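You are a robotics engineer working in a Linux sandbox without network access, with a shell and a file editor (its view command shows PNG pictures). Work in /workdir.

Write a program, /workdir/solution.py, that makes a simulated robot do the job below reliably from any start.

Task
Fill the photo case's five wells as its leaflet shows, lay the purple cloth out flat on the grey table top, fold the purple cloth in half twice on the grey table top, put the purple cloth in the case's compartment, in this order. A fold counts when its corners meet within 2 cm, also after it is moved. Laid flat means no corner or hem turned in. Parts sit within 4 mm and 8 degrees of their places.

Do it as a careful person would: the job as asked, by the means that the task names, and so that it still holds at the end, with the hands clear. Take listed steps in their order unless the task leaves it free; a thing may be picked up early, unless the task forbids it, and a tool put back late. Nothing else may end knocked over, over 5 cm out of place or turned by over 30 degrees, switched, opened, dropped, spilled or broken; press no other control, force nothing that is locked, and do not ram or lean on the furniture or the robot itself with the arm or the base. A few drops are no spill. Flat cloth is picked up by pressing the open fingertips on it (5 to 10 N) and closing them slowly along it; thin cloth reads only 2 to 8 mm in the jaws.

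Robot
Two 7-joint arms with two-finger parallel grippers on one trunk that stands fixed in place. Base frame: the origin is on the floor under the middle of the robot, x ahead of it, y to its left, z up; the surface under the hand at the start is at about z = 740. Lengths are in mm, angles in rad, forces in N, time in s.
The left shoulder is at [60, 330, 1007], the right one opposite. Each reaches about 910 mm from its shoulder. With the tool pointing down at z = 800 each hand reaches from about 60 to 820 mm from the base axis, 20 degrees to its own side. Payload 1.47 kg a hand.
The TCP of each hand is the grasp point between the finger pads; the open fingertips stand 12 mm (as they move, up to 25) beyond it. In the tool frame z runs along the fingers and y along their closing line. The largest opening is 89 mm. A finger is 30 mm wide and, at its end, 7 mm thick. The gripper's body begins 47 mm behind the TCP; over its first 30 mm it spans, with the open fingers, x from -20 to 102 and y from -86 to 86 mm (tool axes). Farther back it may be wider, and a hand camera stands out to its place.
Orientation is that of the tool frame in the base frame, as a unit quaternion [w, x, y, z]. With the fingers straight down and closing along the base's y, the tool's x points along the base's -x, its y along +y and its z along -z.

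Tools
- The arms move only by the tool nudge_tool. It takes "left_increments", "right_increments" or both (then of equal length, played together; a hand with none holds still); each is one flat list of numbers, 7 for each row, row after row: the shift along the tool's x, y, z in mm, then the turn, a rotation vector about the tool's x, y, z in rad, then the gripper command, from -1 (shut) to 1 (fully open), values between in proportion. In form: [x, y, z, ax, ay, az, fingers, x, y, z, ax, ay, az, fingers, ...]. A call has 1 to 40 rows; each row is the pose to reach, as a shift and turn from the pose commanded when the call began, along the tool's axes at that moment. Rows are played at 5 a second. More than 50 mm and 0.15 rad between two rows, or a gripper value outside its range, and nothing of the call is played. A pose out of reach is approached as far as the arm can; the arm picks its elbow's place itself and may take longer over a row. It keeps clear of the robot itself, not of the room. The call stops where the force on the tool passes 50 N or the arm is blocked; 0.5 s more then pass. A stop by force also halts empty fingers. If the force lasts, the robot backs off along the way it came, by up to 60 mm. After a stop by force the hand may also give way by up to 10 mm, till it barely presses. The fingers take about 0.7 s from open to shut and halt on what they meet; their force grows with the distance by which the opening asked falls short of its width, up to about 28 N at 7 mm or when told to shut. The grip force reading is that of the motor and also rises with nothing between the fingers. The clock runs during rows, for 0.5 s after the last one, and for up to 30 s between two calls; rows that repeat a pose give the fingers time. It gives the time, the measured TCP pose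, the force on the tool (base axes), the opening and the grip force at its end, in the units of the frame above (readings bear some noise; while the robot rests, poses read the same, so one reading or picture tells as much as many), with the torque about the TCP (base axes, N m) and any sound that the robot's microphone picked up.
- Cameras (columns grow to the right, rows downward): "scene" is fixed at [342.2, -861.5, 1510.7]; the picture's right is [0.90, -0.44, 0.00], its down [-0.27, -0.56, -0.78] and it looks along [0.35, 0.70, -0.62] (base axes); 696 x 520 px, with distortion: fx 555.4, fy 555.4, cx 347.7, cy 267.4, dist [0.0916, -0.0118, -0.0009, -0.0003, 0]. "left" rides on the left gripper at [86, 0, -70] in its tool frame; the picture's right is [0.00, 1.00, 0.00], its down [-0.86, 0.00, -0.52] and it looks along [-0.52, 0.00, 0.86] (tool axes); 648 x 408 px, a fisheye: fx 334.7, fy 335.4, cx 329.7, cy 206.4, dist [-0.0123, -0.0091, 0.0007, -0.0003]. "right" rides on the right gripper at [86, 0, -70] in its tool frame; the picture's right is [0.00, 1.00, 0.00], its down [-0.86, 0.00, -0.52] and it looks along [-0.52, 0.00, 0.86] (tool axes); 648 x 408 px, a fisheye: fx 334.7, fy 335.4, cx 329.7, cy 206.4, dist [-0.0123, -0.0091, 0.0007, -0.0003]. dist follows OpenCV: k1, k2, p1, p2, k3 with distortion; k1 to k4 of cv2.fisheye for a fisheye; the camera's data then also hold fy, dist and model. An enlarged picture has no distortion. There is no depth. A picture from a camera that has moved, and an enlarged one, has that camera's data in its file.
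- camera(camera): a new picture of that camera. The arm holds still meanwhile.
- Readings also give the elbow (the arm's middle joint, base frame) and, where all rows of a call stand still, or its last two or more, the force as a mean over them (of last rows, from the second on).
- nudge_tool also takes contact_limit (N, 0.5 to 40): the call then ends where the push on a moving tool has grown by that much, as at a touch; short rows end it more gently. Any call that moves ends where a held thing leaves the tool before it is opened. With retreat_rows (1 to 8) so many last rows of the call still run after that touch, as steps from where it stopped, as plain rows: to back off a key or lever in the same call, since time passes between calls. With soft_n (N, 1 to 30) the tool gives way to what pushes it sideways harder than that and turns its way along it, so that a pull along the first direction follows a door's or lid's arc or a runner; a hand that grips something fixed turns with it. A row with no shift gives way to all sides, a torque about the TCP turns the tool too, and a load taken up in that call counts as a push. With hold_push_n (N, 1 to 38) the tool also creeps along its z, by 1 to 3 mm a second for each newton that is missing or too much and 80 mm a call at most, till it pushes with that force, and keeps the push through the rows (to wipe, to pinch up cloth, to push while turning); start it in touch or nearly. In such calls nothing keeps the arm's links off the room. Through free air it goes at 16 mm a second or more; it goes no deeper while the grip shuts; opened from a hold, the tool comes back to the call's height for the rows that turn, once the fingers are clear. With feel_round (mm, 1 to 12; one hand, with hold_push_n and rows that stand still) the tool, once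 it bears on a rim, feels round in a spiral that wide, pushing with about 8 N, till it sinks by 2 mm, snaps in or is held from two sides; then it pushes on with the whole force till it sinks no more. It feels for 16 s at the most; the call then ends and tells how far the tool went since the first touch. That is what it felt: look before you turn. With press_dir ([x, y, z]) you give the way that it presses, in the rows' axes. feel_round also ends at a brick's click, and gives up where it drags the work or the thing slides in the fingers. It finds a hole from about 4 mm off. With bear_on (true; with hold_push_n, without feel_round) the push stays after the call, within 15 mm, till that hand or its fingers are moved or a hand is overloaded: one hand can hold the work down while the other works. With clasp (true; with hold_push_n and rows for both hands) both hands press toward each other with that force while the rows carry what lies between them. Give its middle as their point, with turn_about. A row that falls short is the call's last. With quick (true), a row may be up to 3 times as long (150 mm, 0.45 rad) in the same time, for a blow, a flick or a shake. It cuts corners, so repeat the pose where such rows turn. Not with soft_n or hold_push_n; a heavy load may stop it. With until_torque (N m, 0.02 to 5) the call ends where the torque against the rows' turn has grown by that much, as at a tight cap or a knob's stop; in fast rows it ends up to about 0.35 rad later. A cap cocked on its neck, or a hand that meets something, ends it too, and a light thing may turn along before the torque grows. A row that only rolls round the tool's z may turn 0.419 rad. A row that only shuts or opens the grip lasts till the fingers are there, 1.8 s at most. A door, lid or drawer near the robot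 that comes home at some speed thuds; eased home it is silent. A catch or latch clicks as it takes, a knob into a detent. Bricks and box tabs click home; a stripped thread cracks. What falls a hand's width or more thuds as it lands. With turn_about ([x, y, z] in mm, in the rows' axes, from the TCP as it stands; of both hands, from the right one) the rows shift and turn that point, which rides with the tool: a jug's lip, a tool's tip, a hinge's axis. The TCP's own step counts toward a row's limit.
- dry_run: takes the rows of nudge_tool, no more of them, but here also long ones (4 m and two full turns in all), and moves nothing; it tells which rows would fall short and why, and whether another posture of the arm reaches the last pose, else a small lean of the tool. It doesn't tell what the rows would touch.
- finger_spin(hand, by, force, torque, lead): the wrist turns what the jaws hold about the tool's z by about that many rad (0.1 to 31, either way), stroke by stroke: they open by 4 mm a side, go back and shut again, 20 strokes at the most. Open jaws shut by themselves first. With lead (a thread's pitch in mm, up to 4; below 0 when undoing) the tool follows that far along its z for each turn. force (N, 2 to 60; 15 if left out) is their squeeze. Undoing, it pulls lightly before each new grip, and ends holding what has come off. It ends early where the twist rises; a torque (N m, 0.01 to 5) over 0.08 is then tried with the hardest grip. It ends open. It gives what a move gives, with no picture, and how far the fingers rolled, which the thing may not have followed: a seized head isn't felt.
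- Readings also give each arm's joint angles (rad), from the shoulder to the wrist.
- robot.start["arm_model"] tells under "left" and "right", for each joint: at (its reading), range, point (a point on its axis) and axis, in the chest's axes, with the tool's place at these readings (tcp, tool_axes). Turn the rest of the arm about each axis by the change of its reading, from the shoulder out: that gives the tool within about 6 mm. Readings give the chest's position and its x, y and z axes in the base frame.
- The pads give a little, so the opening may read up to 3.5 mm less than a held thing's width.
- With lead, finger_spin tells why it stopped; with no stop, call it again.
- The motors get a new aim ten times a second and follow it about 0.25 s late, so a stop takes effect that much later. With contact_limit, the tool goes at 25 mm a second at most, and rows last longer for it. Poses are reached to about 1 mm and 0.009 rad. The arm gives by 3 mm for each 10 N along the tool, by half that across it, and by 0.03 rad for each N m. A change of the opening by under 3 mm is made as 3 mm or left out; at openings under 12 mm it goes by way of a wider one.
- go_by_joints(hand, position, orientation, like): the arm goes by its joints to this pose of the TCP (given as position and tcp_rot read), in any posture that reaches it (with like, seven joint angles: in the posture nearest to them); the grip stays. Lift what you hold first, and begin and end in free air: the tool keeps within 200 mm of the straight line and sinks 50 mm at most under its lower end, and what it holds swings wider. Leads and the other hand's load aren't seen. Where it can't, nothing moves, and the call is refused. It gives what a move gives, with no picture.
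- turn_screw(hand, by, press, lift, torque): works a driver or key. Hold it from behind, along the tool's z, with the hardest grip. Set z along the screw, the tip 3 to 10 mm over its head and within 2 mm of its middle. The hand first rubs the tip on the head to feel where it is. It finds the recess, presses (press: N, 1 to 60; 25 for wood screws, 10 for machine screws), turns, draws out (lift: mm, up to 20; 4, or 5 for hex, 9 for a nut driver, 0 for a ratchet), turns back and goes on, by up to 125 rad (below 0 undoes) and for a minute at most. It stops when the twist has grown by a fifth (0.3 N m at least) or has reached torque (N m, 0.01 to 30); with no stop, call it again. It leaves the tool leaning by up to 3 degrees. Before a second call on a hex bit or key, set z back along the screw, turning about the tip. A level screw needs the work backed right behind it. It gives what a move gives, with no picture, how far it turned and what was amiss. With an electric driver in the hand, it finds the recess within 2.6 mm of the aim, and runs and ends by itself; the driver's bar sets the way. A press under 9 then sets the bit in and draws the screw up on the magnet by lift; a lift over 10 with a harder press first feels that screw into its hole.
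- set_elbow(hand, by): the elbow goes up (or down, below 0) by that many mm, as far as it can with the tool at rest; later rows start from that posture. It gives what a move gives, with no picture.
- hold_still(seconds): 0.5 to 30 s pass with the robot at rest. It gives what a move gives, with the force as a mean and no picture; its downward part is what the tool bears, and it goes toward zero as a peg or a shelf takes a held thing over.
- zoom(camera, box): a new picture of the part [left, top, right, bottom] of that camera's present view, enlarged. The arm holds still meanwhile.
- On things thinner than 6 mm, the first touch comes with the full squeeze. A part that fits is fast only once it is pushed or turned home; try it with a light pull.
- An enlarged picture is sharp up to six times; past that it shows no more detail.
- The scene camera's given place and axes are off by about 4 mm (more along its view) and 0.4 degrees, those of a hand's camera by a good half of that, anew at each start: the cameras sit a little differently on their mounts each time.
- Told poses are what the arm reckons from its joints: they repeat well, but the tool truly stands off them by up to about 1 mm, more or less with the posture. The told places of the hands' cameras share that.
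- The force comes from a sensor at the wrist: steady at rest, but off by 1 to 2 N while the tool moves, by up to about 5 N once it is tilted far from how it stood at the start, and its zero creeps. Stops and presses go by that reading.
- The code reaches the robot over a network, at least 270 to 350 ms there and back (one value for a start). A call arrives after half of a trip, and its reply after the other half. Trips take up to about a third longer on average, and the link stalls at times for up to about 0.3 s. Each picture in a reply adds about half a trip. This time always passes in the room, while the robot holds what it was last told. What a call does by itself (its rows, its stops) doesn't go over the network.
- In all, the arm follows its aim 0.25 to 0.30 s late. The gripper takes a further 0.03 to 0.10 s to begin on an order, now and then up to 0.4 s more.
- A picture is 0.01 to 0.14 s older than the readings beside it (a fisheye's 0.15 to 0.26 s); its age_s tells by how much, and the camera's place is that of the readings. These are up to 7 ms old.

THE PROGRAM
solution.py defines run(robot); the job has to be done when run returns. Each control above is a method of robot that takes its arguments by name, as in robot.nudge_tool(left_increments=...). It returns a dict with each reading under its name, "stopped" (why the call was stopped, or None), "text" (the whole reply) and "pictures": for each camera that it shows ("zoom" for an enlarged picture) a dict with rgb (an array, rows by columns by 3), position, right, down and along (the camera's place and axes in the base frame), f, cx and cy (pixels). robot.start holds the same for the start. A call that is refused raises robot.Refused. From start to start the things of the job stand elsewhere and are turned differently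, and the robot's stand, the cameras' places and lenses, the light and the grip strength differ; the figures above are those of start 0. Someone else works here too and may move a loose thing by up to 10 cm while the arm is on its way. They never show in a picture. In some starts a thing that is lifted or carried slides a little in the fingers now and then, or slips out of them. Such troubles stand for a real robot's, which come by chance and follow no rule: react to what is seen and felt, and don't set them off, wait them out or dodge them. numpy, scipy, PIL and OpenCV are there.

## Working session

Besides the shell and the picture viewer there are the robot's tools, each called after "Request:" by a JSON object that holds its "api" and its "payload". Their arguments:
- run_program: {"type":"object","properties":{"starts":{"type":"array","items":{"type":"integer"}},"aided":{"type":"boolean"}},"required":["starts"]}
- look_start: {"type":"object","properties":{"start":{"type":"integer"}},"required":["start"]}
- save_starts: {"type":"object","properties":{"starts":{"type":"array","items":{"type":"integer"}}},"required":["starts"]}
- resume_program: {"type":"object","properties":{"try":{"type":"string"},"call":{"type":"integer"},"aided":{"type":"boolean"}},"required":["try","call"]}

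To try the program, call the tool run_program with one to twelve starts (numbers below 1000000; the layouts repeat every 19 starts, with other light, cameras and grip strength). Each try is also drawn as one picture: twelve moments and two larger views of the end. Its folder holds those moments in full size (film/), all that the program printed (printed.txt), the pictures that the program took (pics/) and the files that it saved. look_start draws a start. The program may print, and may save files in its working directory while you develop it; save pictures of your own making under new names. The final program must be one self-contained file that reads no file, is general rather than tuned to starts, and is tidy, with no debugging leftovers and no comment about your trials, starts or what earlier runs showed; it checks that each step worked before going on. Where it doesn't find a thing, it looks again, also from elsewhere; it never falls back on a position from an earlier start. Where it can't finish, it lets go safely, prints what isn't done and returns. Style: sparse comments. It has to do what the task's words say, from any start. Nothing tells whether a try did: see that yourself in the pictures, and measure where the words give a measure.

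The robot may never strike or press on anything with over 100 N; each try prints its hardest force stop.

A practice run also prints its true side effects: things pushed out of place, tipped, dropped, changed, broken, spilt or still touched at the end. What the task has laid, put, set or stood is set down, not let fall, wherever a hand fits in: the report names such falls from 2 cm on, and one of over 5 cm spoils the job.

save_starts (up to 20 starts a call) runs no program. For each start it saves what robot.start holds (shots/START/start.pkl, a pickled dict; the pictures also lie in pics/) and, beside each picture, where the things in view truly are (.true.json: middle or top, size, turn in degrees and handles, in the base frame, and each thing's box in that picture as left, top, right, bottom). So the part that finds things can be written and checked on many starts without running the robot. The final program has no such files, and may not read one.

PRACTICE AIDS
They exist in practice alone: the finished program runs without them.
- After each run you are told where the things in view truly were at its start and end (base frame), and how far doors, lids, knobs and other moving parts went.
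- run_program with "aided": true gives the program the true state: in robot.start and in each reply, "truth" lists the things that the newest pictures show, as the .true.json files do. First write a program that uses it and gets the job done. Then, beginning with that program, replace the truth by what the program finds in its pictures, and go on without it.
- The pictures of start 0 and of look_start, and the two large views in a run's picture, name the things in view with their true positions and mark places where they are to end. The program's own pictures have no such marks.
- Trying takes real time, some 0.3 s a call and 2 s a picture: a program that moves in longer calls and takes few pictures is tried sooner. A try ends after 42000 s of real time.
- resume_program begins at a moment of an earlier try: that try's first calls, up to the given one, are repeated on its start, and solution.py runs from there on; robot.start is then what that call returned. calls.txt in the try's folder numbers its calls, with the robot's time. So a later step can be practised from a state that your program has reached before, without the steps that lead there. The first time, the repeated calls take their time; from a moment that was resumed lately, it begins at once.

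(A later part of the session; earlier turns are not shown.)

```bash
cd /workdir && cat src/base.py src/motion.py
```

```text
from contextlib import suppress
from functools import cache, cached_property
from itertools import islice, permutations, product

import cv2
import numpy as np
from scipy import ndimage
from scipy.interpolate import BPoly
from scipy.spatial import ConvexHull
from scipy.spatial.transform import Rotation

TABLE_Z = 740.0
UP = np.array([0.0, 0.0, 1.0])
MAX_OPENING = 89.0
CAMERA_IN_TOOL = np.array([86.0, 0.0, -70.0])
CAMERA_PITCH = 31.1
GRIPPER_BODY = np.array([[[-24, -52, -90], [24, 52, -47]], [[-58, -20, -123], [-24, 20, -85]],
                         [[-37, -52, -160], [37, 52, -90]], [[-45, -55, -270], [45, 55, -160]],
                         [[74, -14, -101], [110, 14, -68]]], float)


class GiveUp(Exception):
    """A step cannot be finished."""


# ---------------------------------------------------------------- geometry

def norm(v):
    return float(np.linalg.norm(v))


def unit(v):
    v = np.asarray(v, float)
    return v / np.maximum(np.linalg.norm(v, axis=-1, keepdims=True), 1e-9)


def dot(a, b):
    return (a * b).sum(-1)


def ramp(value, zero, one):
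    return np.clip((value - zero) / (one - zero), 0, 1)


def at(xy, z):
    xy = np.asarray(xy, float)[..., :2]
    return np.concatenate([xy, np.broadcast_to(z, xy.shape[:-1])[..., None]], -1)


def heading(degrees):
    a = np.radians(degrees)
    return np.stack([np.cos(a), np.sin(a)], -1)


def bearing(v):
    return float(np.degrees(np.arctan2(v[1], v[0])))


def wrap(degrees):
    return (degrees + 180.0) % 360.0 - 180.0


def left_of(v):
    return np.array([-v[1], v[0]])


def turn(axis, degrees):
    return Rotation.from_rotvec(unit(axis) * np.radians(degrees)).as_matrix()


def angle_between(a, b):
    return float(np.degrees(np.arccos(np.clip(unit(a) @ unit(b), -1, 1))))


def lattice(low, high, step):
    """Points of a grid, x along its columns."""
    return np.dstack(np.meshgrid(np.arange(low[0], high[0], step), np.arange(low[1], high[1], step))).astype(float)


def tool_axes(yaw, pitch=0.0, roll=0.0):
    """Fingers down, the camera facing `yaw`; pitch swings the fingertips toward that heading."""
    return turn(UP, yaw) @ np.diag([-1.0, 1.0, -1.0]) @ turn([0, 1, 0], -pitch) @ turn([0, 0, 1], roll)


def tip_length(opening):
    """How far the fingertips stand beyond the TCP; the linkage pushes them out as it shuts."""
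    return np.sqrt(55.0 ** 2 - (opening / 2 - 8) ** 2) - 29.5


def upper_side(rot):
    """The way from the lower finger to the upper one; nil if they stand about level."""
    return np.sign(rot[2, 1]) * (abs(rot[2, 1]) > 0.25) * rot[:, 1]


def finger_blocks(opening):
    """Pads and links as (low corner, high corner) in the tool's axes."""
    blocks = np.array([[[-15.5, 0, -41], [15.5, 7, 0]], [[-8, 7, -41], [8, 14, -12]],
                       [[-15, 0, -65], [15, 21, -41]], [[-8, 15, -100], [8, 50, -60]]]) + [0, opening / 2, tip_length(opening)]
    return [*blocks, *np.sort(blocks * [1, -1, 1], axis=1)]


def skin(blocks, step):
    """Points over the faces of blocks."""
    points = []
    for low, high in blocks:
        grid = np.stack(np.meshgrid(*[np.linspace(a, b, int(np.ceil((b - a) / step)) + 1) for a, b in zip(low, high)]), -1)
        points.append(grid[((grid == low) | (grid == high)).any(-1)])
    return np.vstack(points)


@cache
def gripper_points(opening):
    return np.vstack([skin(finger_blocks(opening), 11), skin(GRIPPER_BODY, 24)])


class Prism:
    """The convex hull of some points on the table, up to a height."""

    def __init__(self, points, top):
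        self.sides, self.top = ConvexHull(points).equations, top

    def gap(self, points):
        return (np.asarray(points, float)[..., :2] @ self.sides[:, :2].T + self.sides[:, 2]).max(-1)

    def distance(self, points):
        side, above = self.gap(points), points[..., 2] - self.top
        return np.hypot(np.maximum(side, 0), np.maximum(above, 0)) + np.minimum(np.maximum(side, above), 0)


class Box(Prism):
    """An upright box standing on the table; `yaw` is the heading of its length."""

    def __init__(self, centre, yaw, length, width, top=TABLE_Z):
        self.centre, self.yaw, self.top = np.array(centre[:2], float), yaw, top
        self.half = np.array([length, width]) / 2
        self.axes = np.array([heading(yaw), heading(yaw + 90)])

    def point(self, local):
        return self.centre + np.asarray(local, float) @ self.axes

    def local(self, points):
        return (np.asarray(points, float)[..., :2] - self.centre) @ self.axes.T

    def corners(self):
        return self.point(self.half * [[1, 1], [-1, 1], [-1, -1], [1, -1]])

    def outline(self, per_side=16):
        corners, steps = self.corners(), np.arange(per_side)[:, None, None] / per_side
        return (corners + steps * (np.roll(corners, -1, 0) - corners)).reshape(-1, 2)

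    def gap(self, points):
        """Distance from the footprint, negative inside it."""
        over = np.abs(self.local(points)) - self.half
        return np.linalg.norm(np.maximum(over, 0), axis=-1) + np.minimum(over.max(-1), 0)


# ---------------------------------------------------------------- cameras

class View:
    """A picture with its camera model."""

    def __init__(self, picture, tool=None, mount=None, cast=(0, 0, 0)):
        self.rgb = np.ascontiguousarray(picture["rgb"], np.uint8)
        self.size = np.array(self.rgb.shape[1::-1])
        self.cast = cast
        self.told_origin = np.array(picture["position"], float)
        axes = np.array([picture["right"], picture["down"], picture["along"]], float).T
        u, _, vt = np.linalg.svd(axes)
        self.told_axes = u @ vt
        self.focal = np.array([picture["f"], picture.get("fy", picture["f"])], float)
        self.centre = np.array([picture["cx"], picture["cy"]], float)
        self.model = picture.get("model")
        self.dist = np.array(picture.get("dist", np.zeros(5)), float)
        self.tool = tool
        self.remount(mount)

    def remount(self, mount):
        self.origin, self.axes = self.told_origin, self.told_axes
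        if mount is not None and self.tool is not None:
            tool_rot = self.tool[1]
            self.origin = self.told_origin + tool_rot @ mount[:3]
            self.axes = Rotation.from_rotvec(tool_rot @ mount[3:] / 1000).as_matrix() @ self.told_axes

    @cached_property
    def raw_tone(self):
        red, green, blue = cv2.split(np.log((cv2.GaussianBlur(self.rgb.astype(np.float32), (0, 0), 0.8) + 8) / 160))
        tone = cv2.merge([red - green, green - blue, (red + green + blue) / 3])
        for block in [*finger_blocks(self.tool[2]), GRIPPER_BODY[0]] if self.tool else []:
            points = self.tool[0] + skin([block + [[-1], [1]]], 15) @ self.tool[1].T
            hull = cv2.convexHull(np.int32(np.clip(self.project(points), -9999, 9999)))
            cv2.fillConvexPoly(tone, hull, (np.nan,) * 3)
        return tone

    def tone_at(self, pixels):
        """Logs of red over green, green over blue and brightness; NaN outside the picture and on the gripper."""
        flat = np.asarray(pixels, np.float32).reshape(-1, 2)
        rows = np.zeros((len(flat) // 1024 + 1, 1024, 2), np.float32)
        rows.reshape(-1, 2)[:len(flat)] = np.clip(flat, -9, 9999)
        tone = cv2.remap(self.raw_tone, rows, None, cv2.INTER_LINEAR, borderValue=(np.nan,) * 3)
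        return tone.reshape(-1, 3)[:len(flat)].reshape(np.shape(pixels)[:-1] + (3,)) - np.float32(self.cast)

    def tone(self, points):
        return self.tone_at(self.project(points))

    def _spread(self, theta):
        k, t2 = self.dist, theta * theta
        return 1 + t2 * (k[0] + t2 * (k[1] + t2 * (k[2] + t2 * k[3])))

    def _distort(self, xy):
        k1, k2, p1, p2, k3 = self.dist
        x, y = xy[..., 0], xy[..., 1]
        r2 = np.minimum(x * x + y * y, 1.5)
        gain = 1 + r2 * (k1 + r2 * (k2 + r2 * k3))
        return np.stack([x * gain + 2 * p1 * x * y + p2 * (r2 + 2 * x * x),
                         y * gain + p1 * (r2 + 2 * y * y) + 2 * p2 * x * y], -1)

    def project(self, points):
        local = (np.asarray(points, float) - self.origin) @ self.axes
        if self.model == "fisheye":
            radius = np.maximum(np.hypot(local[..., 0], local[..., 1]), 1e-9)
            theta = np.minimum(np.arctan2(radius, local[..., 2]), 1.6)
            xy = local[..., :2] * (theta * self._spread(theta) / radius)[..., None]
        else:
            xy = local[..., :2] / np.maximum(local[..., 2:], 1e-3)
            if self.model is not None:
                xy = self._distort(xy)
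        return xy * self.focal + self.centre

    def rays(self, pixels):
        seen = (np.asarray(pixels, float) - self.centre) / self.focal
        if self.model == "fisheye":
            radius = np.maximum(np.linalg.norm(seen, axis=-1, keepdims=True), 1e-9)
            theta = radius
            for _ in range(8):
                theta = radius / self._spread(theta)
            local = np.concatenate([seen / radius * np.sin(theta), np.cos(theta)], -1)
        else:
            xy = seen
            if self.model is not None:
                for _ in range(8):
                    xy = xy + seen - self._distort(xy)
            local = np.concatenate([xy, np.ones_like(xy[..., :1])], -1)
        world = local @ self.axes.T
        return world / np.linalg.norm(world, axis=-1, keepdims=True)

    def on_plane(self, pixels, z):
        ray = self.rays(pixels)
        return self.origin + ray * (z - self.origin[2]) / np.minimum(ray[..., 2:], -1e-3)


def largest_blob(mask):
    labels, count = ndimage.label(mask)
    return labels == 1 + np.argmax(np.bincount(labels.ravel())[1:]) if count else mask > 0


def disc(radius):
    return cv2.getStructuringElement(cv2.MORPH_ELLIPSE, (2 * radius + 1, 2 * radius + 1))


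# ---------------------------------------------------------------- motion

UPPER_ARM, FOREARM, WRIST = (52.5, 293.0), (77.5, 342.5), (76.0, 246.0)
TOOL_BALLS = np.array([[0, 0, 5, 18], [0, 35, -55, 30], [0, -35, -55, 30], [0, 25, -120, 42], [0, -25, -120, 42], [-35, 0, -104, 22],
                       [92, 0, -85, 24], [55, 0, -95, 22], [0, 0, -180, 55], [0, 0, -240, 55]], float)


class Posture:
    """An arm with its elbow straight up, for one pose of the tool or a stack of them."""

    def __init__(self, hand, position, rot):
        self.shoulder, self.position, self.rot = hand.shoulder, np.asarray(position, float), rot
        upper, fore, along = np.hypot(*UPPER_ARM), np.hypot(*FOREARM), rot[..., 2]
        back = self.position - WRIST[1] * along - hand.shoulder
        hinge = unit(np.cross(UP, back))
        for _ in range(6):
            self.wrist = back + WRIST[0] * unit(np.cross(hinge, along))
            out, length = unit(at(self.wrist, 0)), np.linalg.norm(self.wrist, axis=-1)
            slope = np.arccos(self.wrist[..., 2] / length)
            lift, drop = (np.arccos(np.clip((a * a + length ** 2 - b * b) / (2 * a * length), -1, 1))
                          for a, b in ((upper, fore), (fore, upper)))
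            tilt = slope + drop + np.arctan2(*FOREARM)
            self.forearm = at(out * np.sin(tilt)[..., None], np.cos(tilt))
            before, hinge = hinge, unit(np.cross(self.forearm, along))
        self.elbow = upper * at(out * np.sin(slope - lift)[..., None], np.cos(slope - lift))
        level, lean = np.cross(UP, out), slope - lift - np.arctan2(*UPPER_ARM)
        twist = np.arctan2(dot(np.cross(level, hinge), self.forearm), dot(level, hinge))
        bend = np.arccos(np.clip(dot(self.forearm, along), -1, 1))
        self.roll = np.arctan2(-dot(hinge, rot[..., 0]), -dot(hinge, rot[..., 1]))
        self.joints = np.stack([hand.sense * np.arctan2(out[..., 1], out[..., 0]), lean, 0 * lean, tilt - lean,
                                hand.sense * twist, bend, hand.sense * self.roll], -1)
        # Radians to spare before a joint's end or a singularity.
        self.ease = np.min([2.9 - np.abs(self.roll), bend - 0.2, 2.45 - bend, 1.9 - np.abs(twist),
                            tilt - lean - 0.75, 3.12 - tilt + lean, 100 * dot(before, hinge) - 99], axis=0)

    @cached_property
    def balls(self):
        """Rows of centre and radius that cover the arm: the gripper first, the upper arm last."""
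        arm = [(self.wrist - reach * self.forearm, 60) for reach in range(0, 301, 60)]
        arm += [(self.elbow * share, 75) for share in (1, 0.66, 0.33, 0)]
        return np.vstack([np.c_[self.position + TOOL_BALLS[:, :3] @ self.rot.T, TOOL_BALLS[:, 3]],
                          [np.r_[self.shoulder + centre, radius] for centre, radius in arm]])


def ball_gap(first, second):
    return float((np.linalg.norm(first[:, None, :3] - second[:, :3], axis=2) - first[:, 3:] - second[:, 3]).min())


class Hand:
    def __init__(self, side, start):
        self.side = side
        model = start["arm_model"][side]
        self.shoulder, self.sense = np.add(model["point"][0], start["chest position"]), np.sign(model["axis"][0][2])
        self.mount, self.cast = np.zeros(6), np.zeros(3)
        self.lens = start["pictures"][side]
        self.read(start)
        self.opening = self.width

    def read(self, reply):
        w, x, y, z = reply[self.side + "_tcp_rot"]
        self.rot = Rotation.from_quat([x, y, z, w]).as_matrix()
        self.pos = np.array(reply[self.side + "_position"], float)
        self.force = np.array(reply[self.side + "_ft_force"], float)
        self.width = float(reply[self.side + "_width"])
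        self.elbow = np.array(reply[self.side + "_elbow"], float) - self.shoulder
        self.joints = np.array(reply[self.side + "_joint angles"], float)
        self.roll = self.sense * self.joints[6]

    def reaches(self, position, rot, spare=0.0):
        return Posture(self, position, rot).ease > spare

    def viewpoint(self):
        """The camera as it stands now, for aiming; it holds no present picture."""
        axes = self.rot @ turn([0, 1, 0], -CAMERA_PITCH)
        return View(dict(self.lens, position=self.pos + self.rot @ CAMERA_IN_TOOL,
                         right=axes[:, 1], down=-axes[:, 0], along=axes[:, 2]))

    def view(self, picture):
        return View(picture, (self.pos, self.rot, self.width), self.mount, self.cast)

    def yaw(self):
        return bearing(self.rot[:, 1]) - 90

    def twist(self, pose=None):
        """The yaw of a pose or of the present one, counted from the arm's own bearing and kept off the wrist's stop."""
        position, rot, *_ = pose or (self.pos, self.rot)
        return np.clip((bearing(rot[:, 1]) - 90 - bearing(position - self.shoulder)) % 360, 60, 300)

    def fingertips(self):
        return self.pos + tip_length(20) * self.rot[:, 2]

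    def rest(self, pose=None):
        return self.shoulder + [330, 40, 20], tool_axes(self.twist(pose)), None

    def vantage(self, target, distance, yaw, pitch=0, off=22):
        """A pose near that yaw in which the camera sees the target, `off` degrees from the fingers' line."""
        axis = at(left_of(self.shoulder - target), 0)
        ways = product((0, 15, -15, 30, -30, 45), range(-180, 180, 20))
        for lean, swerve in sorted(ways, key=lambda way: 3 * abs(way[0]) + abs(way[1])):
            rot = turn(axis, lean) @ tool_axes(yaw + swerve, pitch)
            posture = Posture(self, target - rot @ (CAMERA_IN_TOOL + distance * turn([0, 1, 0], -off)[:, 2]), rot)
            if posture.ease > 0 and norm(posture.wrist[:2]) > 190:
                return posture.position, rot
        raise GiveUp(f"the {self.side} hand cannot get a view of {np.round(target)}")

    def turn_between(self, roll_now, rot_from, position, rot_to):
        """Split a turn into a swing of the tool's z and the roll that stays off the wrist's stop."""
        axis = np.cross(rot_from[:, 2], rot_to[:, 2])
        swing = unit(axis) * np.arctan2(norm(axis), rot_from[:, 2] @ rot_to[:, 2])
        swung = Rotation.from_rotvec(swing).as_matrix() @ rot_from
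        roll = np.arctan2(rot_to[:, 0] @ swung[:, 1], rot_to[:, 0] @ swung[:, 0])
        if abs(roll) > 0.15:
            roll += 2 * np.pi * np.round((Posture(self, position, rot_to).roll - roll_now - roll) / (2 * np.pi))
        return swing, roll, roll_now + roll


class Robot:
    """Moves and pictures in the base frame."""

    def __init__(self, api):
        self.api = api
        self.left, self.right = self.hands = Hand("left", api.start), Hand("right", api.start)

    def note(self, reply):
        self.left.read(reply)
        self.right.read(reply)
        return reply

    def play(self, tracks, **options):
        """Play rows of (position, axes, opening) per hand; False if a call was cut short."""
        count = len(next(iter(tracks.values())))
        first = 0
        while first < count:
            rows, last = {hand: [] for hand in tracks}, first
            while last < min(count, first + 40):
                steps = {hand: np.r_[hand.rot.T @ (track[last][0] - hand.pos),
                                     Rotation.from_matrix(hand.rot.T @ track[last][1]).as_rotvec(),
                                     np.clip(2 * track[last][2] / MAX_OPENING - 1, -1, 1)]
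                         for hand, track in tracks.items()}
                if max(norm(step[3:6]) for step in steps.values()) > 2.9:
                    break
                for hand, step in steps.items():
                    rows[hand] += np.round(step, 5).tolist()
                    hand.opening = tracks[hand][last][2]
                last += 1
            reply = self.note(self.api.nudge_tool(**{hand.side + "_increments": rows[hand] for hand in rows}, **options))
            if reply["stopped"] or any(norm(hand.pos - track[last - 1][0]) > 16 for hand, track in tracks.items()):
                return False
            first = last
        return True

    def rows(self, paths, speed=240.0, spin=0.72):
        """Rows that take hands together through waypoints (position, axes, opening); None keeps a value."""
        tracks = {hand: [] for hand in paths}
        state = {hand: (hand.pos, hand.rot, hand.opening, hand.roll) for hand in paths}
        for index in range(len(next(iter(paths.values())))):
            legs, count = {}, 1
            for hand, path in paths.items():
                pos, rot, opening, wrist = state[hand]
                goal = [old if new is None else new for old, new in zip(state[hand], path[index])]
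                shift = np.asarray(goal[0], float) - pos
                swing, roll, wrist = hand.turn_between(wrist, rot, pos + shift, goal[1])
                legs[hand] = (pos, shift, rot, swing, roll, opening, goal[2] - opening)
                state[hand] = (pos + shift, goal[1], goal[2], wrist)
                count = max(count, int(np.ceil(5 * max(norm(shift) / speed, np.hypot(norm(swing), roll) / spin))))
            for hand, (pos, shift, rot, swing, roll, opening, spread) in legs.items():
                for s in np.arange(1, count + 1) / count:
                    axes = Rotation.from_rotvec(swing * s).as_matrix() @ rot @ turn(UP, np.degrees(roll * s))
                    tracks[hand].append((pos + shift * s, axes, opening + spread * s))
        return tracks

    def follow(self, paths, speed=240.0, settle=1, **options):
        return self.play({hand: track + track[-1:] * settle for hand, track in self.rows(paths, speed).items()}, **options)

    def rearrange(self, goals):
        """Take hands to their goals and an idle one to rest, in the order that keeps the arms apart."""
        def nearest(paths):
            balls = [[Posture(hand, *row[:2]).balls for row in track] for hand, track in self.rows(paths).items()]
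            return round(min(30, *map(ball_gap, *balls)) / 3)

        stay, goals = (None, None, None), {hand: goals.get(hand) or hand.rest() for hand in self.hands}
        orders = [{hand: [goals[hand]] for hand in self.hands}]
        orders += [{first: [goals[first], stay], second: [stay, goals[second]]} for first, second in (self.hands, self.hands[::-1])]
        orders += [{hand: [hand.rest(), hand.rest(goals[hand]), *path] for hand, path in order.items()} for order in orders]
        return self.follow(max(orders, key=nearest))

    def move(self, hand, position=None, rot=None, opening=None, **options):
        return self.follow({hand: [(position, rot, opening)]}, **options)

    def travel(self, hand, position, rot, opening=None, floor=TABLE_Z + 130):
        """Go there by way of a height at which the hand clears what is on the table."""
        path = [(at(hand.pos, floor), None, None)] if hand.pos[2] < floor - 1 else []
        if position[2] < floor:
            path.append((at(position, floor), rot, opening))
        return self.follow({hand: path + [(position, rot, opening)]})

    def untangle(self, hand):
        """In free air, bring an elbow that has drifted round back to the top."""
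        upright = Posture(hand, hand.pos, hand.rot)
        x, y, z, w = Rotation.from_matrix(hand.rot).as_quat()
        with suppress(self.api.Refused):
            if norm(hand.elbow - upright.elbow) > 80:
                self.note(self.api.set_elbow(hand=hand.side, by=float(max(upright.elbow[2] - hand.elbow[2], 10))))
        with suppress(self.api.Refused):
            if norm(hand.elbow - upright.elbow) > 110 or abs(hand.joints[2]) > 1.0:
                self.note(self.api.go_by_joints(hand=hand.side, position=upright.position.tolist(),
                                                orientation=[w, x, y, z], like=upright.joints.tolist()))

    def grip(self, hands, opening, rows=1, settle=1, **options):
        """Open or shut; of jaws held aslant the lower finger stays in its place."""
        tracks = {}
        for hand in hands:
            widths = np.interp(range(1, rows + settle + 1), (0, rows), (hand.opening, opening))
            tracks[hand] = [(hand.pos + upper_side(hand.rot) * (max(width, 4) - max(hand.opening, 4)) / 2, hand.rot, width)
                            for width in widths]
        return self.play(tracks, **options)

    def look(self, hand, bare=False):
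        """A wide picture; unless bare, the gripper is masked in it."""
        picture = self.api.camera(camera=hand.side)["pictures"][hand.side]
        return View(picture, cast=hand.cast) if bare else hand.view(picture)

    def zoom(self, hand, centre, radius):
        """An enlarged picture of the ball of that radius round `centre`."""
        aim = hand.viewpoint()
        pixels, size = aim.project(centre + radius * heading(np.arange(0, 360, 45)) @ aim.axes[:, :2].T), aim.size
        low = np.clip(pixels.min(0), 0, size - 40)
        box = np.r_[low, np.clip(pixels.max(0), low + 39, size - 1)]
        picture = self.api.zoom(camera=hand.side, box=np.round(box).tolist())["pictures"]["zoom"]
        return hand.view(picture)
```

```bash
cd /workdir && cat src/clothsee.py src/clothplan.py src/main.py; cat v/x_loop.py; cat fake.py fk.sh
```

```text
# ---------------------------------------------------------------- seeing the cloth

CLOTH_SIDE = 340.0


def fit_line(points):
    middle = points.mean(0)
    return middle, np.linalg.svd(points - middle, full_matrices=False)[2][0]


def crossing(first, second):
    steps = np.linalg.lstsq(np.array([first[1], -second[1]]).T, second[0] - first[0], rcond=None)[0]
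    return first[0] + steps[0] * first[1]


class Tip:
    """A point of the cloth's outline that juts out; `flaw` is near 0 for a crisp right angle."""

    def __init__(self, outline, index):
        self.index = index
        around = np.take(outline, np.arange(index - 35, index + 36), axis=0, mode="wrap")
        lines = fit_line(around[:26]), fit_line(around[-26:])
        self.sides = [line[1] * np.sign(line[1] @ (line[0] - outline[index])) for line in lines]
        self.angle = angle_between(*self.sides)
        self.xy = around[27 + np.argmin(around[27:44] @ sum(self.sides))]
        self.blunt = min(norm(crossing(*lines) - self.xy), 40.0)
        self.corner = crossing(*lines) if self.blunt < 12 else self.xy
        self.flaw = max(self.blunt - 4, 0) / 10 + min(max(abs(self.angle - 90) - 6, 0) / 15, 3)


class Silhouette:
    """The cloth as seen from above, on the plane at height z; its outline runs counter-clockwise in 2 mm steps."""

    def __init__(self, view, middle, z):
        grid = lattice(middle - 340, middle + 340, 1)
        self.view, self.low, self.z = view, grid[0, 0], z
        purple = np.uint8(likeness(view.tone(at(grid, z)), "purple") > 0.7)
        self.mask = np.uint8(ndimage.binary_fill_holes(largest_blob(cv2.morphologyEx(purple, cv2.MORPH_CLOSE, disc(3)))))
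        self.share = self.mask.sum() / CLOTH_SIDE ** 2
        if self.share < 0.03:
            return
        self.centre = grid[self.mask > 0].mean(0)
        self.depths = cv2.distanceTransform(self.mask, cv2.DIST_L2, 5) - cv2.distanceTransform(1 - self.mask, cv2.DIST_L2, 5)
        contour = max(cv2.findContours(self.mask, cv2.RETR_EXTERNAL, cv2.CHAIN_APPROX_NONE)[0], key=len)
        contour = ndimage.gaussian_filter1d(contour[:, 0] + self.low, 1.0, axis=0, mode="wrap")
        length = np.r_[0, np.cumsum(np.linalg.norm(np.diff(contour, axis=0), axis=1))]
        self.outline = np.stack([np.interp(np.arange(length[-1], 0, -2.0), length, column) for column in contour.T], -1)
        back, ahead = (np.roll(self.outline, k, 0) - self.outline for k in (20, -20))
        inner = np.arctan2(ahead[:, 0] * back[:, 1] - ahead[:, 1] * back[:, 0], dot(ahead, back)) % (2 * np.pi)
        sharpest = inner == ndimage.minimum_filter1d(inner, 41, mode="wrap")
        self.tips = [Tip(self.outline, i) for i in np.flatnonzero(sharpest & (inner < np.radians(145)))]

    def depth(self, points):
        """How far inside the outline the points lie."""
        column, row = np.moveaxis(np.clip(np.round(np.asarray(points)[..., :2] - self.low).astype(int), 0, 679), -1, 0)
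        return self.depths[row, column]

    def bulge(self, first, second):
        """How far the outline strays from the straight line on its way from one tip to the other."""
        arc = np.roll(self.outline, -first.index, 0)[:(second.index - first.index) % len(self.outline)]
        return np.abs((first.corner - arc) @ left_of(unit(second.corner - first.corner))).max()

    @cached_property
    def edges(self):
        """Start and end of the four straight sides that fit the outline, counter-clockwise."""
        corners = cv2.boxPoints(cv2.minAreaRect(np.float32(self.outline))).astype(float)
        for _ in range(2):
            marks = np.linspace(corners, np.roll(corners, -1, 0), 31, axis=1)[:, 3:-3]
            lines = [fit_line(side) for side in self.outline[np.linalg.norm(marks[:, :, None] - self.outline, axis=3).argmin(2)]]
            corners = np.array([crossing(lines[k - 1], lines[k]) for k in range(4)])
        return np.stack([corners, np.roll(corners, -1, 0)], 1)

    def is_oblong(self, short, long, waves, blunt):
        """Whether the sides' lengths lie in these ranges, with the outline and the corners that near to them."""
        lengths = np.sort([length_of(edge) for edge in self.edges])
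        depths = self.depth(np.linspace(self.edges[:, 0], self.edges[:, 1], 31))
        say("  oblong", lengths, np.abs(depths[4:-4]).max(), depths.max(), depths.min())
        return (short[0] < lengths[0] and lengths[1] < short[1] and long[0] < lengths[2] and lengths[3] < long[1]
                and max(depths.max(), -depths[4:-4].min()) < waves and depths.min() > -blunt)

    def inside_middle(self, edge, inset):
        """The point that far in from the middle of an edge."""
        along = unit(edge[1] - edge[0])
        return edge.mean(0) + (inset - self.depth(edge.mean(0) + np.outer(range(-25, 26, 5), along)).mean()) * left_of(along)

    def matches(self, view, xy):
        """Whether the picture still shows this outline round that point."""
        grid = lattice(xy[:2] - 130, xy[:2] + 130, 3)
        tone, depth = view.tone(at(grid, self.z)), self.depth(grid)
        telling = np.isfinite(tone[..., 0]) & (np.abs(depth) > 8) & (np.abs(depth) < 22)
        wrong = ((likeness(tone, "purple") > 0.5) != (depth > 0)) & telling
        say("  match", wrong.sum(), telling.sum())
        return wrong.sum() <= 0.1 * telling.sum()


def clings(view, hand):
    """Whether cloth hides a good part of a finger pad."""
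    pads = [hand.pos + skin([block + [[2], [-2]]], 4) @ hand.rot.T for block in finger_blocks(hand.width)[::4]]
    return any((likeness(view.tone(pad), "purple") > 0.7).mean() > 0.3 for pad in pads)


def length_of(edge):
    return norm(edge[1] - edge[0])


def facing(edge):
    return bearing(edge[1] - edge[0]) - 90


# ---------------------------------------------------------------- planning the cloth's ways

LEANS = np.array([(0, 90), *product((10, 20, 32, 45, 58), range(0, 360, 30))])
LEAN_AXES = np.array([turn(at(heading(way), 0), angle) @ tool_axes(0) for angle, way in LEANS])
BOTH_TIPS_LEVEL = (LEANS[:, 1] % 180 == 90) & (LEANS[:, 0] < 40)
HOVER = 70.0


def excess(value, scale):
    return (np.maximum(value, 0) / scale) ** 2


class Grasp:
    """One pinch, or two side by side, by which the cloth is drawn along the heading `ahead`."""

    def __init__(self, ahead, opening, hands, spots, flips):
        self.ahead, self.opening, self.hands, self.flips = ahead, opening, hands, flips
        self.start = [(tip, closing + flip, 0) for (tip, closing), flip in zip(spots, flips)]
        tips = np.array([tip[:2] for tip, _ in spots])
        self.middle, self.span = tips.mean(0), norm(tips[0] - tips[-1])
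        self.sides = tuple(np.sign((tips - self.middle) @ heading(ahead + 90)))

    def frame(self, middle, ahead, height, span=0, slant=0):
        """Each hand's fingertip point, yaw and roll; with a slant the wrist leads and the fingertips trail."""
        return [(at(middle + side * span / 2 * heading(ahead + 90), TABLE_Z + height), ahead + flip, slant * np.sign(flip))
                for side, flip in zip(self.sides, self.flips)]


class Sheet:
    """Cloth that hangs by `hang` from pinches `span` apart, and is laid by drawing it over the table."""

    def __init__(self, span, hang, run_up, end_height, slant=0):
        self.span, self.hang, self.run_up, self.end_height, self.slant = span, hang, run_up, end_height, slant
        self.run, self.top = hang + run_up, hang + 22

    def carry(self, grasp, middle, ahead, end, goal, span):
        swing = wrap(goal - ahead)
        steps = np.linspace(0, 1, int(abs(swing) / 25) + 2)[1:]
        return [grasp.frame(middle + s * (end - self.run * heading(goal) - middle), ahead + s * swing, self.top, span) for s in steps]

    def lay(self, grasp, end, goal):
        """A shallow glide first, so that the table sweeps the lower hem backward instead of tucking it under."""
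        profile = ((self.run - 8, self.hang + 2, 4, 0), (self.hang - 10, self.hang - 26, 4, 0.3),
                   (36, 36, 1, 1), (0, self.end_height, 0, 1))
        return [grasp.frame(end - back * heading(goal), goal, height, self.span - slack, share * self.slant)
                for back, height, slack, share in profile]


class Planner:
    def __init__(self, robot, room):
        self.robot, self.room = robot, room

    def grasps(self, ahead, opening, spots):
        """Every way to give the spots (place, closing direction) to the hands."""
        spots = [(at(xy, self.room.ground(xy)), closing) for xy, closing in spots]
        if max(self.room.table.gap(tip) for tip, _ in spots) > -8:
            return []
        return [Grasp(ahead, opening, hands, spots, flips) for hands in permutations(self.robot.hands, len(spots))
                for flips in product((90, -90), repeat=len(spots))]

    def leans(self, hand, tip, yaw, roll, opening, before):
        """The cheapest postures that put the fingertips there and follow on from the one before."""
        rots = turn(UP, yaw) @ turn([1, 0, 0], roll) @ LEAN_AXES
        positions = tip + 14 * np.abs(rots[:, 2:, 0]) * UP - tip_length(opening) * rots[..., 2]
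        stack = Posture(hand, positions, rots)
        good, costs = stack.ease > 0, excess(LEANS[:, 0], 65) + excess(0.15 - stack.ease, 0.4)
        if tip[2] < TABLE_Z + 30:
            good &= hand.reaches(positions + HOVER * UP, rots) & (BOTH_TIPS_LEVEL | bool(before and roll))
            costs += LEANS[:, 0] / 40
        if before:
            good &= np.abs(stack.roll - before.roll) < 2.2
            costs += 2 * (1 - rots[..., 2] @ before.rot[:, 2])
        for k in sorted(np.flatnonzero(good), key=costs.__getitem__)[:24]:
            widths = (opening,) if before or roll else (opening, opening / 2, 0)
            if all(self.room.clearance(hand, positions[k] + 6 * UP, rots[k], width) > 4 for width in widths):
                yield costs[k], Posture(hand, positions[k], rots[k])

    def apart(self, grasp, pair):
        """Whether two arms stay clear of each other in those postures and, near the table, on the way up from them."""
        for rise in (0, HOVER) if pair[0][1].position[2] < TABLE_Z + 60 else (0,):
            arms = [Posture(hand, posture.position + rise * UP, posture.rot).balls for hand, (_, posture) in zip(grasp.hands, pair)]
            if ball_gap(*arms) < 4:
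                return False
        return True

    def steer(self, grasp, frames, holding=False):
        """The cost of passing the frames and each hand's poses on the way, or None."""
        total, route = 0.0, {hand: [] for hand in grasp.hands}
        postures = [Posture(hand, hand.pos, hand.rot) if holding else None for hand in grasp.hands]
        for frame in frames:
            for breadth in (1, 16):
                choices = [list(islice(self.leans(hand, *aim, 10 if aim[2] else 30 if before else grasp.opening, before), breadth))
                           for hand, aim, before in zip(grasp.hands, frame, postures)]
                ranked = sorted(product(*choices), key=lambda pair: sum(cost for cost, _ in pair))
                best = next((pair for pair in ranked if len(pair) == 1 or self.apart(grasp, pair)), None)
                if best:
                    break
            else:
                return None
            total, postures = total + sum(cost for cost, _ in best), [posture for _, posture in best]
            for hand, posture in zip(grasp.hands, postures):
                route[hand].append((posture.position, posture.rot, None))
        return total, route

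    def sites(self, sheet, grasp, lure):
        """For each heading, the best places for the pinches to end: (cost, middle, heading)."""
        room, found = self.room, []
        grid = lattice((230, -250), (860, 480), 5)[:, ::3].reshape(-1, 2)
        for goal in range(0, 360, 15):
            ahead, across = heading(goal), heading(goal + 90)
            if sum(side * across @ unit(hand.shoulder[:2]) for hand, side in zip(grasp.hands, grasp.sides)) < -0.8:
                continue
            lying, swept = (Box((16 - back) / 2 * ahead, goal, back + 16, max(sheet.span + 42, 170))
                            for back in (sheet.hang + 16, sheet.run))
            ends = grid[room.table.gap(grid[:, None] + lying.corners()).max(1) < 12]
            spare = [np.min([thing.gap(ends[:, None] + box.outline(4)).min(1) for thing in room.furniture()]
                            + [box.gap(np.vstack([room.case.corners(), room.case.centre]) - ends[:, None]).min(1)], axis=0) for box in (lying, swept)]
            costs = (excess(room.table.gap(ends[:, None] + lying.corners()).max(1) + 22, 18)
                     + excess(32 - spare[0], 22) + excess(8 - spare[0], 4) + excess(15 - spare[1], 30)
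                     + excess(room.table.gap(ends - sheet.run * ahead) + 20, 70)
                     + lure(ends + lying.centre, goal))
            for hand, side in zip(grasp.hands, grasp.sides):
                for back, reach, scale in ((0, 680, 70), (sheet.run, 700 - 0.3 * sheet.top, 140)):
                    distance = np.linalg.norm(ends + side * sheet.span / 2 * across - back * ahead - hand.shoulder[:2], axis=1)
                    costs += excess(distance - reach, scale) + excess(255 - distance, 40)
            for _ in range(2 if len(ends) else 0):
                best = costs.argmin()
                found.append((costs[best], ends[best], goal))
                costs[np.linalg.norm(ends - ends[best], axis=1) < 45] = np.inf
        return [site for site in found if site[0] < 40]

    def best_way(self, grasps, sheet, lure, frames, holding=False):
        """Of the grasps (cost, grasp) and all sites, the cheapest that the arms can do: (grasp, end, heading, route)."""
        sites, ranked = {}, []
        for cost, grasp in grasps:
            first = (0,) if holding else self.steer(grasp, [grasp.start])
            if first:
                key = frozenset(zip(grasp.hands, grasp.sides))
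                if key not in sites:
                    sites[key] = self.sites(sheet, grasp, lure)
                ranked += [(cost + first[0] + price + excess(abs(wrap(goal - grasp.ahead)), 90), grasp, end, goal)
                           for price, end, goal in sites[key]]
        best, solved = (np.inf, None), 0
        for cost, grasp, end, goal in sorted(ranked, key=lambda way: way[0])[:200]:
            if cost > best[0] or solved > 14:
                break
            steered = self.steer(grasp, frames(grasp, end, goal), holding)
            if steered:
                best, solved = min(best, (cost + steered[0], (grasp, end, goal, steered[1])), key=lambda way: way[0]), solved + 1
        if best[1]:  # dev
            say("  way", best[0], [(h.side[0], t.round().tolist()[:2], round(y)) for h, (t, y, _) in zip(best[1][0].hands, best[1][0].start)], round(best[1][0].ahead), "->", best[1][1], best[1][2], [[round(angle_between(p[1][:, 2], -UP)) for p in r] for r in best[1][3].values()])
        return best[1]


# ---------------------------------------------------------------- the job

STEPS = ["fill the wells", "lay the cloth flat", "fold the cloth", "fold the cloth again", "put the cloth in the compartment"]
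CLOTH_TRIES = 4


class Job:
    def __init__(self, api):
        self.robot = Robot(api)
        self.room = Room(self.robot)
        self.packer, self.folder = Packer(self.robot, self.room), Folder(self.robot, self.room)
        self.done = 0

    def uncover_wells(self):
        robot, room = self.robot, self.room
        for yaw in (-70, -110, -70, -200, -290):
            robot.follow({robot.left: [robot.left.rest()]})
            if room.measure_wells(yaw):
                return
            if room.heap.gap(room.foam().outline()).min() < 0:
                self.folder.draw_out(self.folder.survey())
            robot.rearrange({})
            room.survey()
        raise GiveUp("the wells were not found")

    def lay_flat(self, shape):
        folder = self.folder
        if not folder.is_flat(shape):
            shape = folder.flatten(shape)
        if not self.robot.left.mount.any():
            shape = folder.calibrate(shape)
        if folder.square_up(shape):
            shape = folder.survey()
        return shape if folder.is_flat(shape) else folder.flatten(shape)

    def fold_and_stow(self, shape):
        """Go on from the flat cloth for as long as each step is seen to have worked, or to have changed nothing."""
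        folder = self.folder
        looks = {2: folder.is_flat, 3: folder.is_strip, 4: folder.is_packet, 5: folder.is_stowed}
        self.done = 2
        for _ in range(8):
            say("PHASE", STEPS[self.done])
            if not (folder.stow(shape) if self.done == 4 else folder.fold(shape, self.done == 2)):
                break
            shape = folder.survey(TABLE_Z + 4.5 * self.done - 4)
            if looks[self.done + 1](shape):
                self.done += 1
            elif not looks[self.done](shape):
                break
            if self.done == len(STEPS):
                return shape
        self.done = 1
        return shape

    def work(self):
        robot, packer, folder = self.robot, self.packer, self.folder
        self.room.survey()
        self.uncover_wells()
        packer.fill(KINDS)
        self.done = 1
        say("PHASE", STEPS[self.done])
        packer.make_room()
        shape = self.fold_and_stow(self.lay_flat(folder.survey()))
        for _ in range(CLOTH_TRIES - 1):
            if self.done < len(STEPS):
                say("PHASE again")
                folder.draw_out(shape)
                shape = self.fold_and_stow(self.lay_flat(folder.survey()))
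        if self.done < len(STEPS):
            raise GiveUp("the cloth would not fold neatly")
        say("PHASE check")
        robot.rearrange({})
        packer.fill(packer.unseated(KINDS))

    def withdraw(self):
        """Set down whatever is still held and take the hands clear."""
        robot = self.robot
        if any(map(holds_cloth, robot.hands)):
            self.folder.put_down()
        for hand in robot.hands:
            if hand.width > hand.opening + 3:
                robot.move(hand, at(hand.pos, TABLE_Z + 25), speed=25, contact_limit=3)
                robot.grip([hand], hand.width + 14, rows=3)
                robot.move(hand, hand.pos + 100 * UP, speed=120)
        robot.rearrange({})


def run(robot):
    robot = Spy(robot)  # dev
    job = Job(robot)
    try:
        job.work()
        print("Done: the wells are filled and the cloth lies folded in the compartment.")
    except (GiveUp, robot.Refused) as trouble:
        print(f"Stopped: {trouble}. Not done: {', '.join(STEPS[job.done:] or STEPS[:1])}.")
        say("STOPPED", trouble)
    except Exception:  # dev
        say(__import__("traceback").format_exc())
    with suppress(GiveUp, robot.Refused):
        job.withdraw()
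    say("END", job.done, Spy.me.state["t"])

Spy.cap=80*60
_work0=Job.work
def _work(self):
    Folder.NEAT=(18,50 if Spy.me.no%3 else 20,50,300,22)
    _work0(self); say('SUCCESS'); f=self.folder
    while 1:
        say('PHASE again'); f.draw_out(f.survey()); self.fold_and_stow(self.lay_flat(f.survey()))
Job.work=_work
_survey0=Folder.survey
def _survey(self,z=TABLE_Z+2,yaw=180):
    s=_survey0(self,z,yaw); x=Spy.me; C=np.array(x.truth['purple cloth']['own_corners'])
    hand=self.robot.left if norm(self.robot.left.pos-s.view.tool[0])<1 else self.robot.right
    if z>TABLE_Z+3:
        done=[]
        for c in C:
            if all(norm(c-d)>60 for d in done): done.append(c); self.robot.zoom(hand,c,60)
    elif s.share>0.945 and yaw==180 and sys._getframe(1).f_code.co_name=='flatten':
        bad=[q for q in s.edges[:,0] if C[np.linalg.norm(C[:,:2]-q,axis=1).argmin(),2]>746 or -25<s.depth(q)<-10]
        if bad:
            rows=int(self.chance.choice([5,30])); say('IRON',rows,[q.round().tolist() for q in bad],s.depth(np.array(bad)))
            for q in bad: self.iron(s,q,rows); x.cloth()
            s=_survey0(self,z,yaw)
    return s
Folder.survey=_survey
"""offline planner test with a fake robot and synthetic cloth"""
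exec(open("/workdir/lay.py").read().split("if _"+"_name")[0])
import time
class Poly:
    """a view that shows a purple polygon"""
    def __init__(s,pts): s.p=np.array(pts,float)
    def tone(s,P):
        inside=Prism(s.p,0).gap(P)<0
        return np.where(inside[...,None],[0.3,-0.5,-0.5],[0,0,0])
def setup(n):
    T=truth(n)
    class Api: start=pickle.load(open(f'/workdir/shots/{n}/start.pkl','rb'))
    b=Robot(Api); room=Room(b)
    room.table=Box(T['grey table top']['top'],0,797,920); c=T['orange photo case']
    room.case=Box(c['centre'],bearing(np.subtract(T["case's compartment"]['top'],c['centre'])),336,216,766)
    for k,t in T.items():
        if 'leaflet' in k: room.leaflet=Box(t['centre'],t['yaw'],*t['size'][:2],1010)
    for k,y in zip(KINDS,(-70,-35,0,35,70)): room.parts[k]=Part(k,at(room.case.point([-90,y]),752+k.height/2),UP)
    return b,room
class F(Folder):
    def pinch(s,grasp,route,shape=None): s.got=(grasp,route); return False
    scoop=touch=pinch
def spy(f):
    old=f.planner.best_way
    def bw(*a,**k): f.way=old(*a,**k); return f.way
    f.planner.best_way=bw
def sil(box): return Silhouette(Poly(box.corners()),box.centre,742)
if __name__=='__main__':
  for n in map(int,sys.argv[1:]):
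    b,room=setup(n); f=F(b,room); spy(f); print('== layout',n,'comp',room.compartment().centre.round(),round(room.case.yaw)); t=time.time()
    box=Box(truth(n)['purple cloth']['centre'],20,190,170)
    for i in range(2):
        if not f.spread(sil(box),0): print('NO SPREAD'); break
        box=Box(f.way[1]-150*heading(f.way[2]),f.way[2],340,340)
    for sg in (1,-1):
        if not f.square_up(Silhouette(Poly(box.corners()+sg*8*np.outer([1,1,-1,-1],box.axes[0])),box.centre,742)): print('NO SQUARE')
    if not f.fold(sil(box),True): print('NO FOLD1'); continue
    box=Box(f.way[1]-70*heading(f.way[2]),f.way[2],168,340)
    if not f.fold(sil(box),False): print('NO FOLD2'); continue
    box=Box(f.way[1]-70*heading(f.way[2]),f.way[2],165,168); f.ahead=f.way[2]
    b.rearrange=lambda g:0; room.look_for_case=lambda:0
    if not f.stow(sil(box)): print('NO STOW')
    print('  %.1fs'%(time.time()-t))
cat /tmp/f1.txt /tmp/f2.txt | grep -v diagonals | sed 's/\.0\b//g; s/, /,/g' | awk '/^==/{n=0} {n++; if(n==2||n==3){if($1!="way")print; next} print}' | cut -c1-170
```

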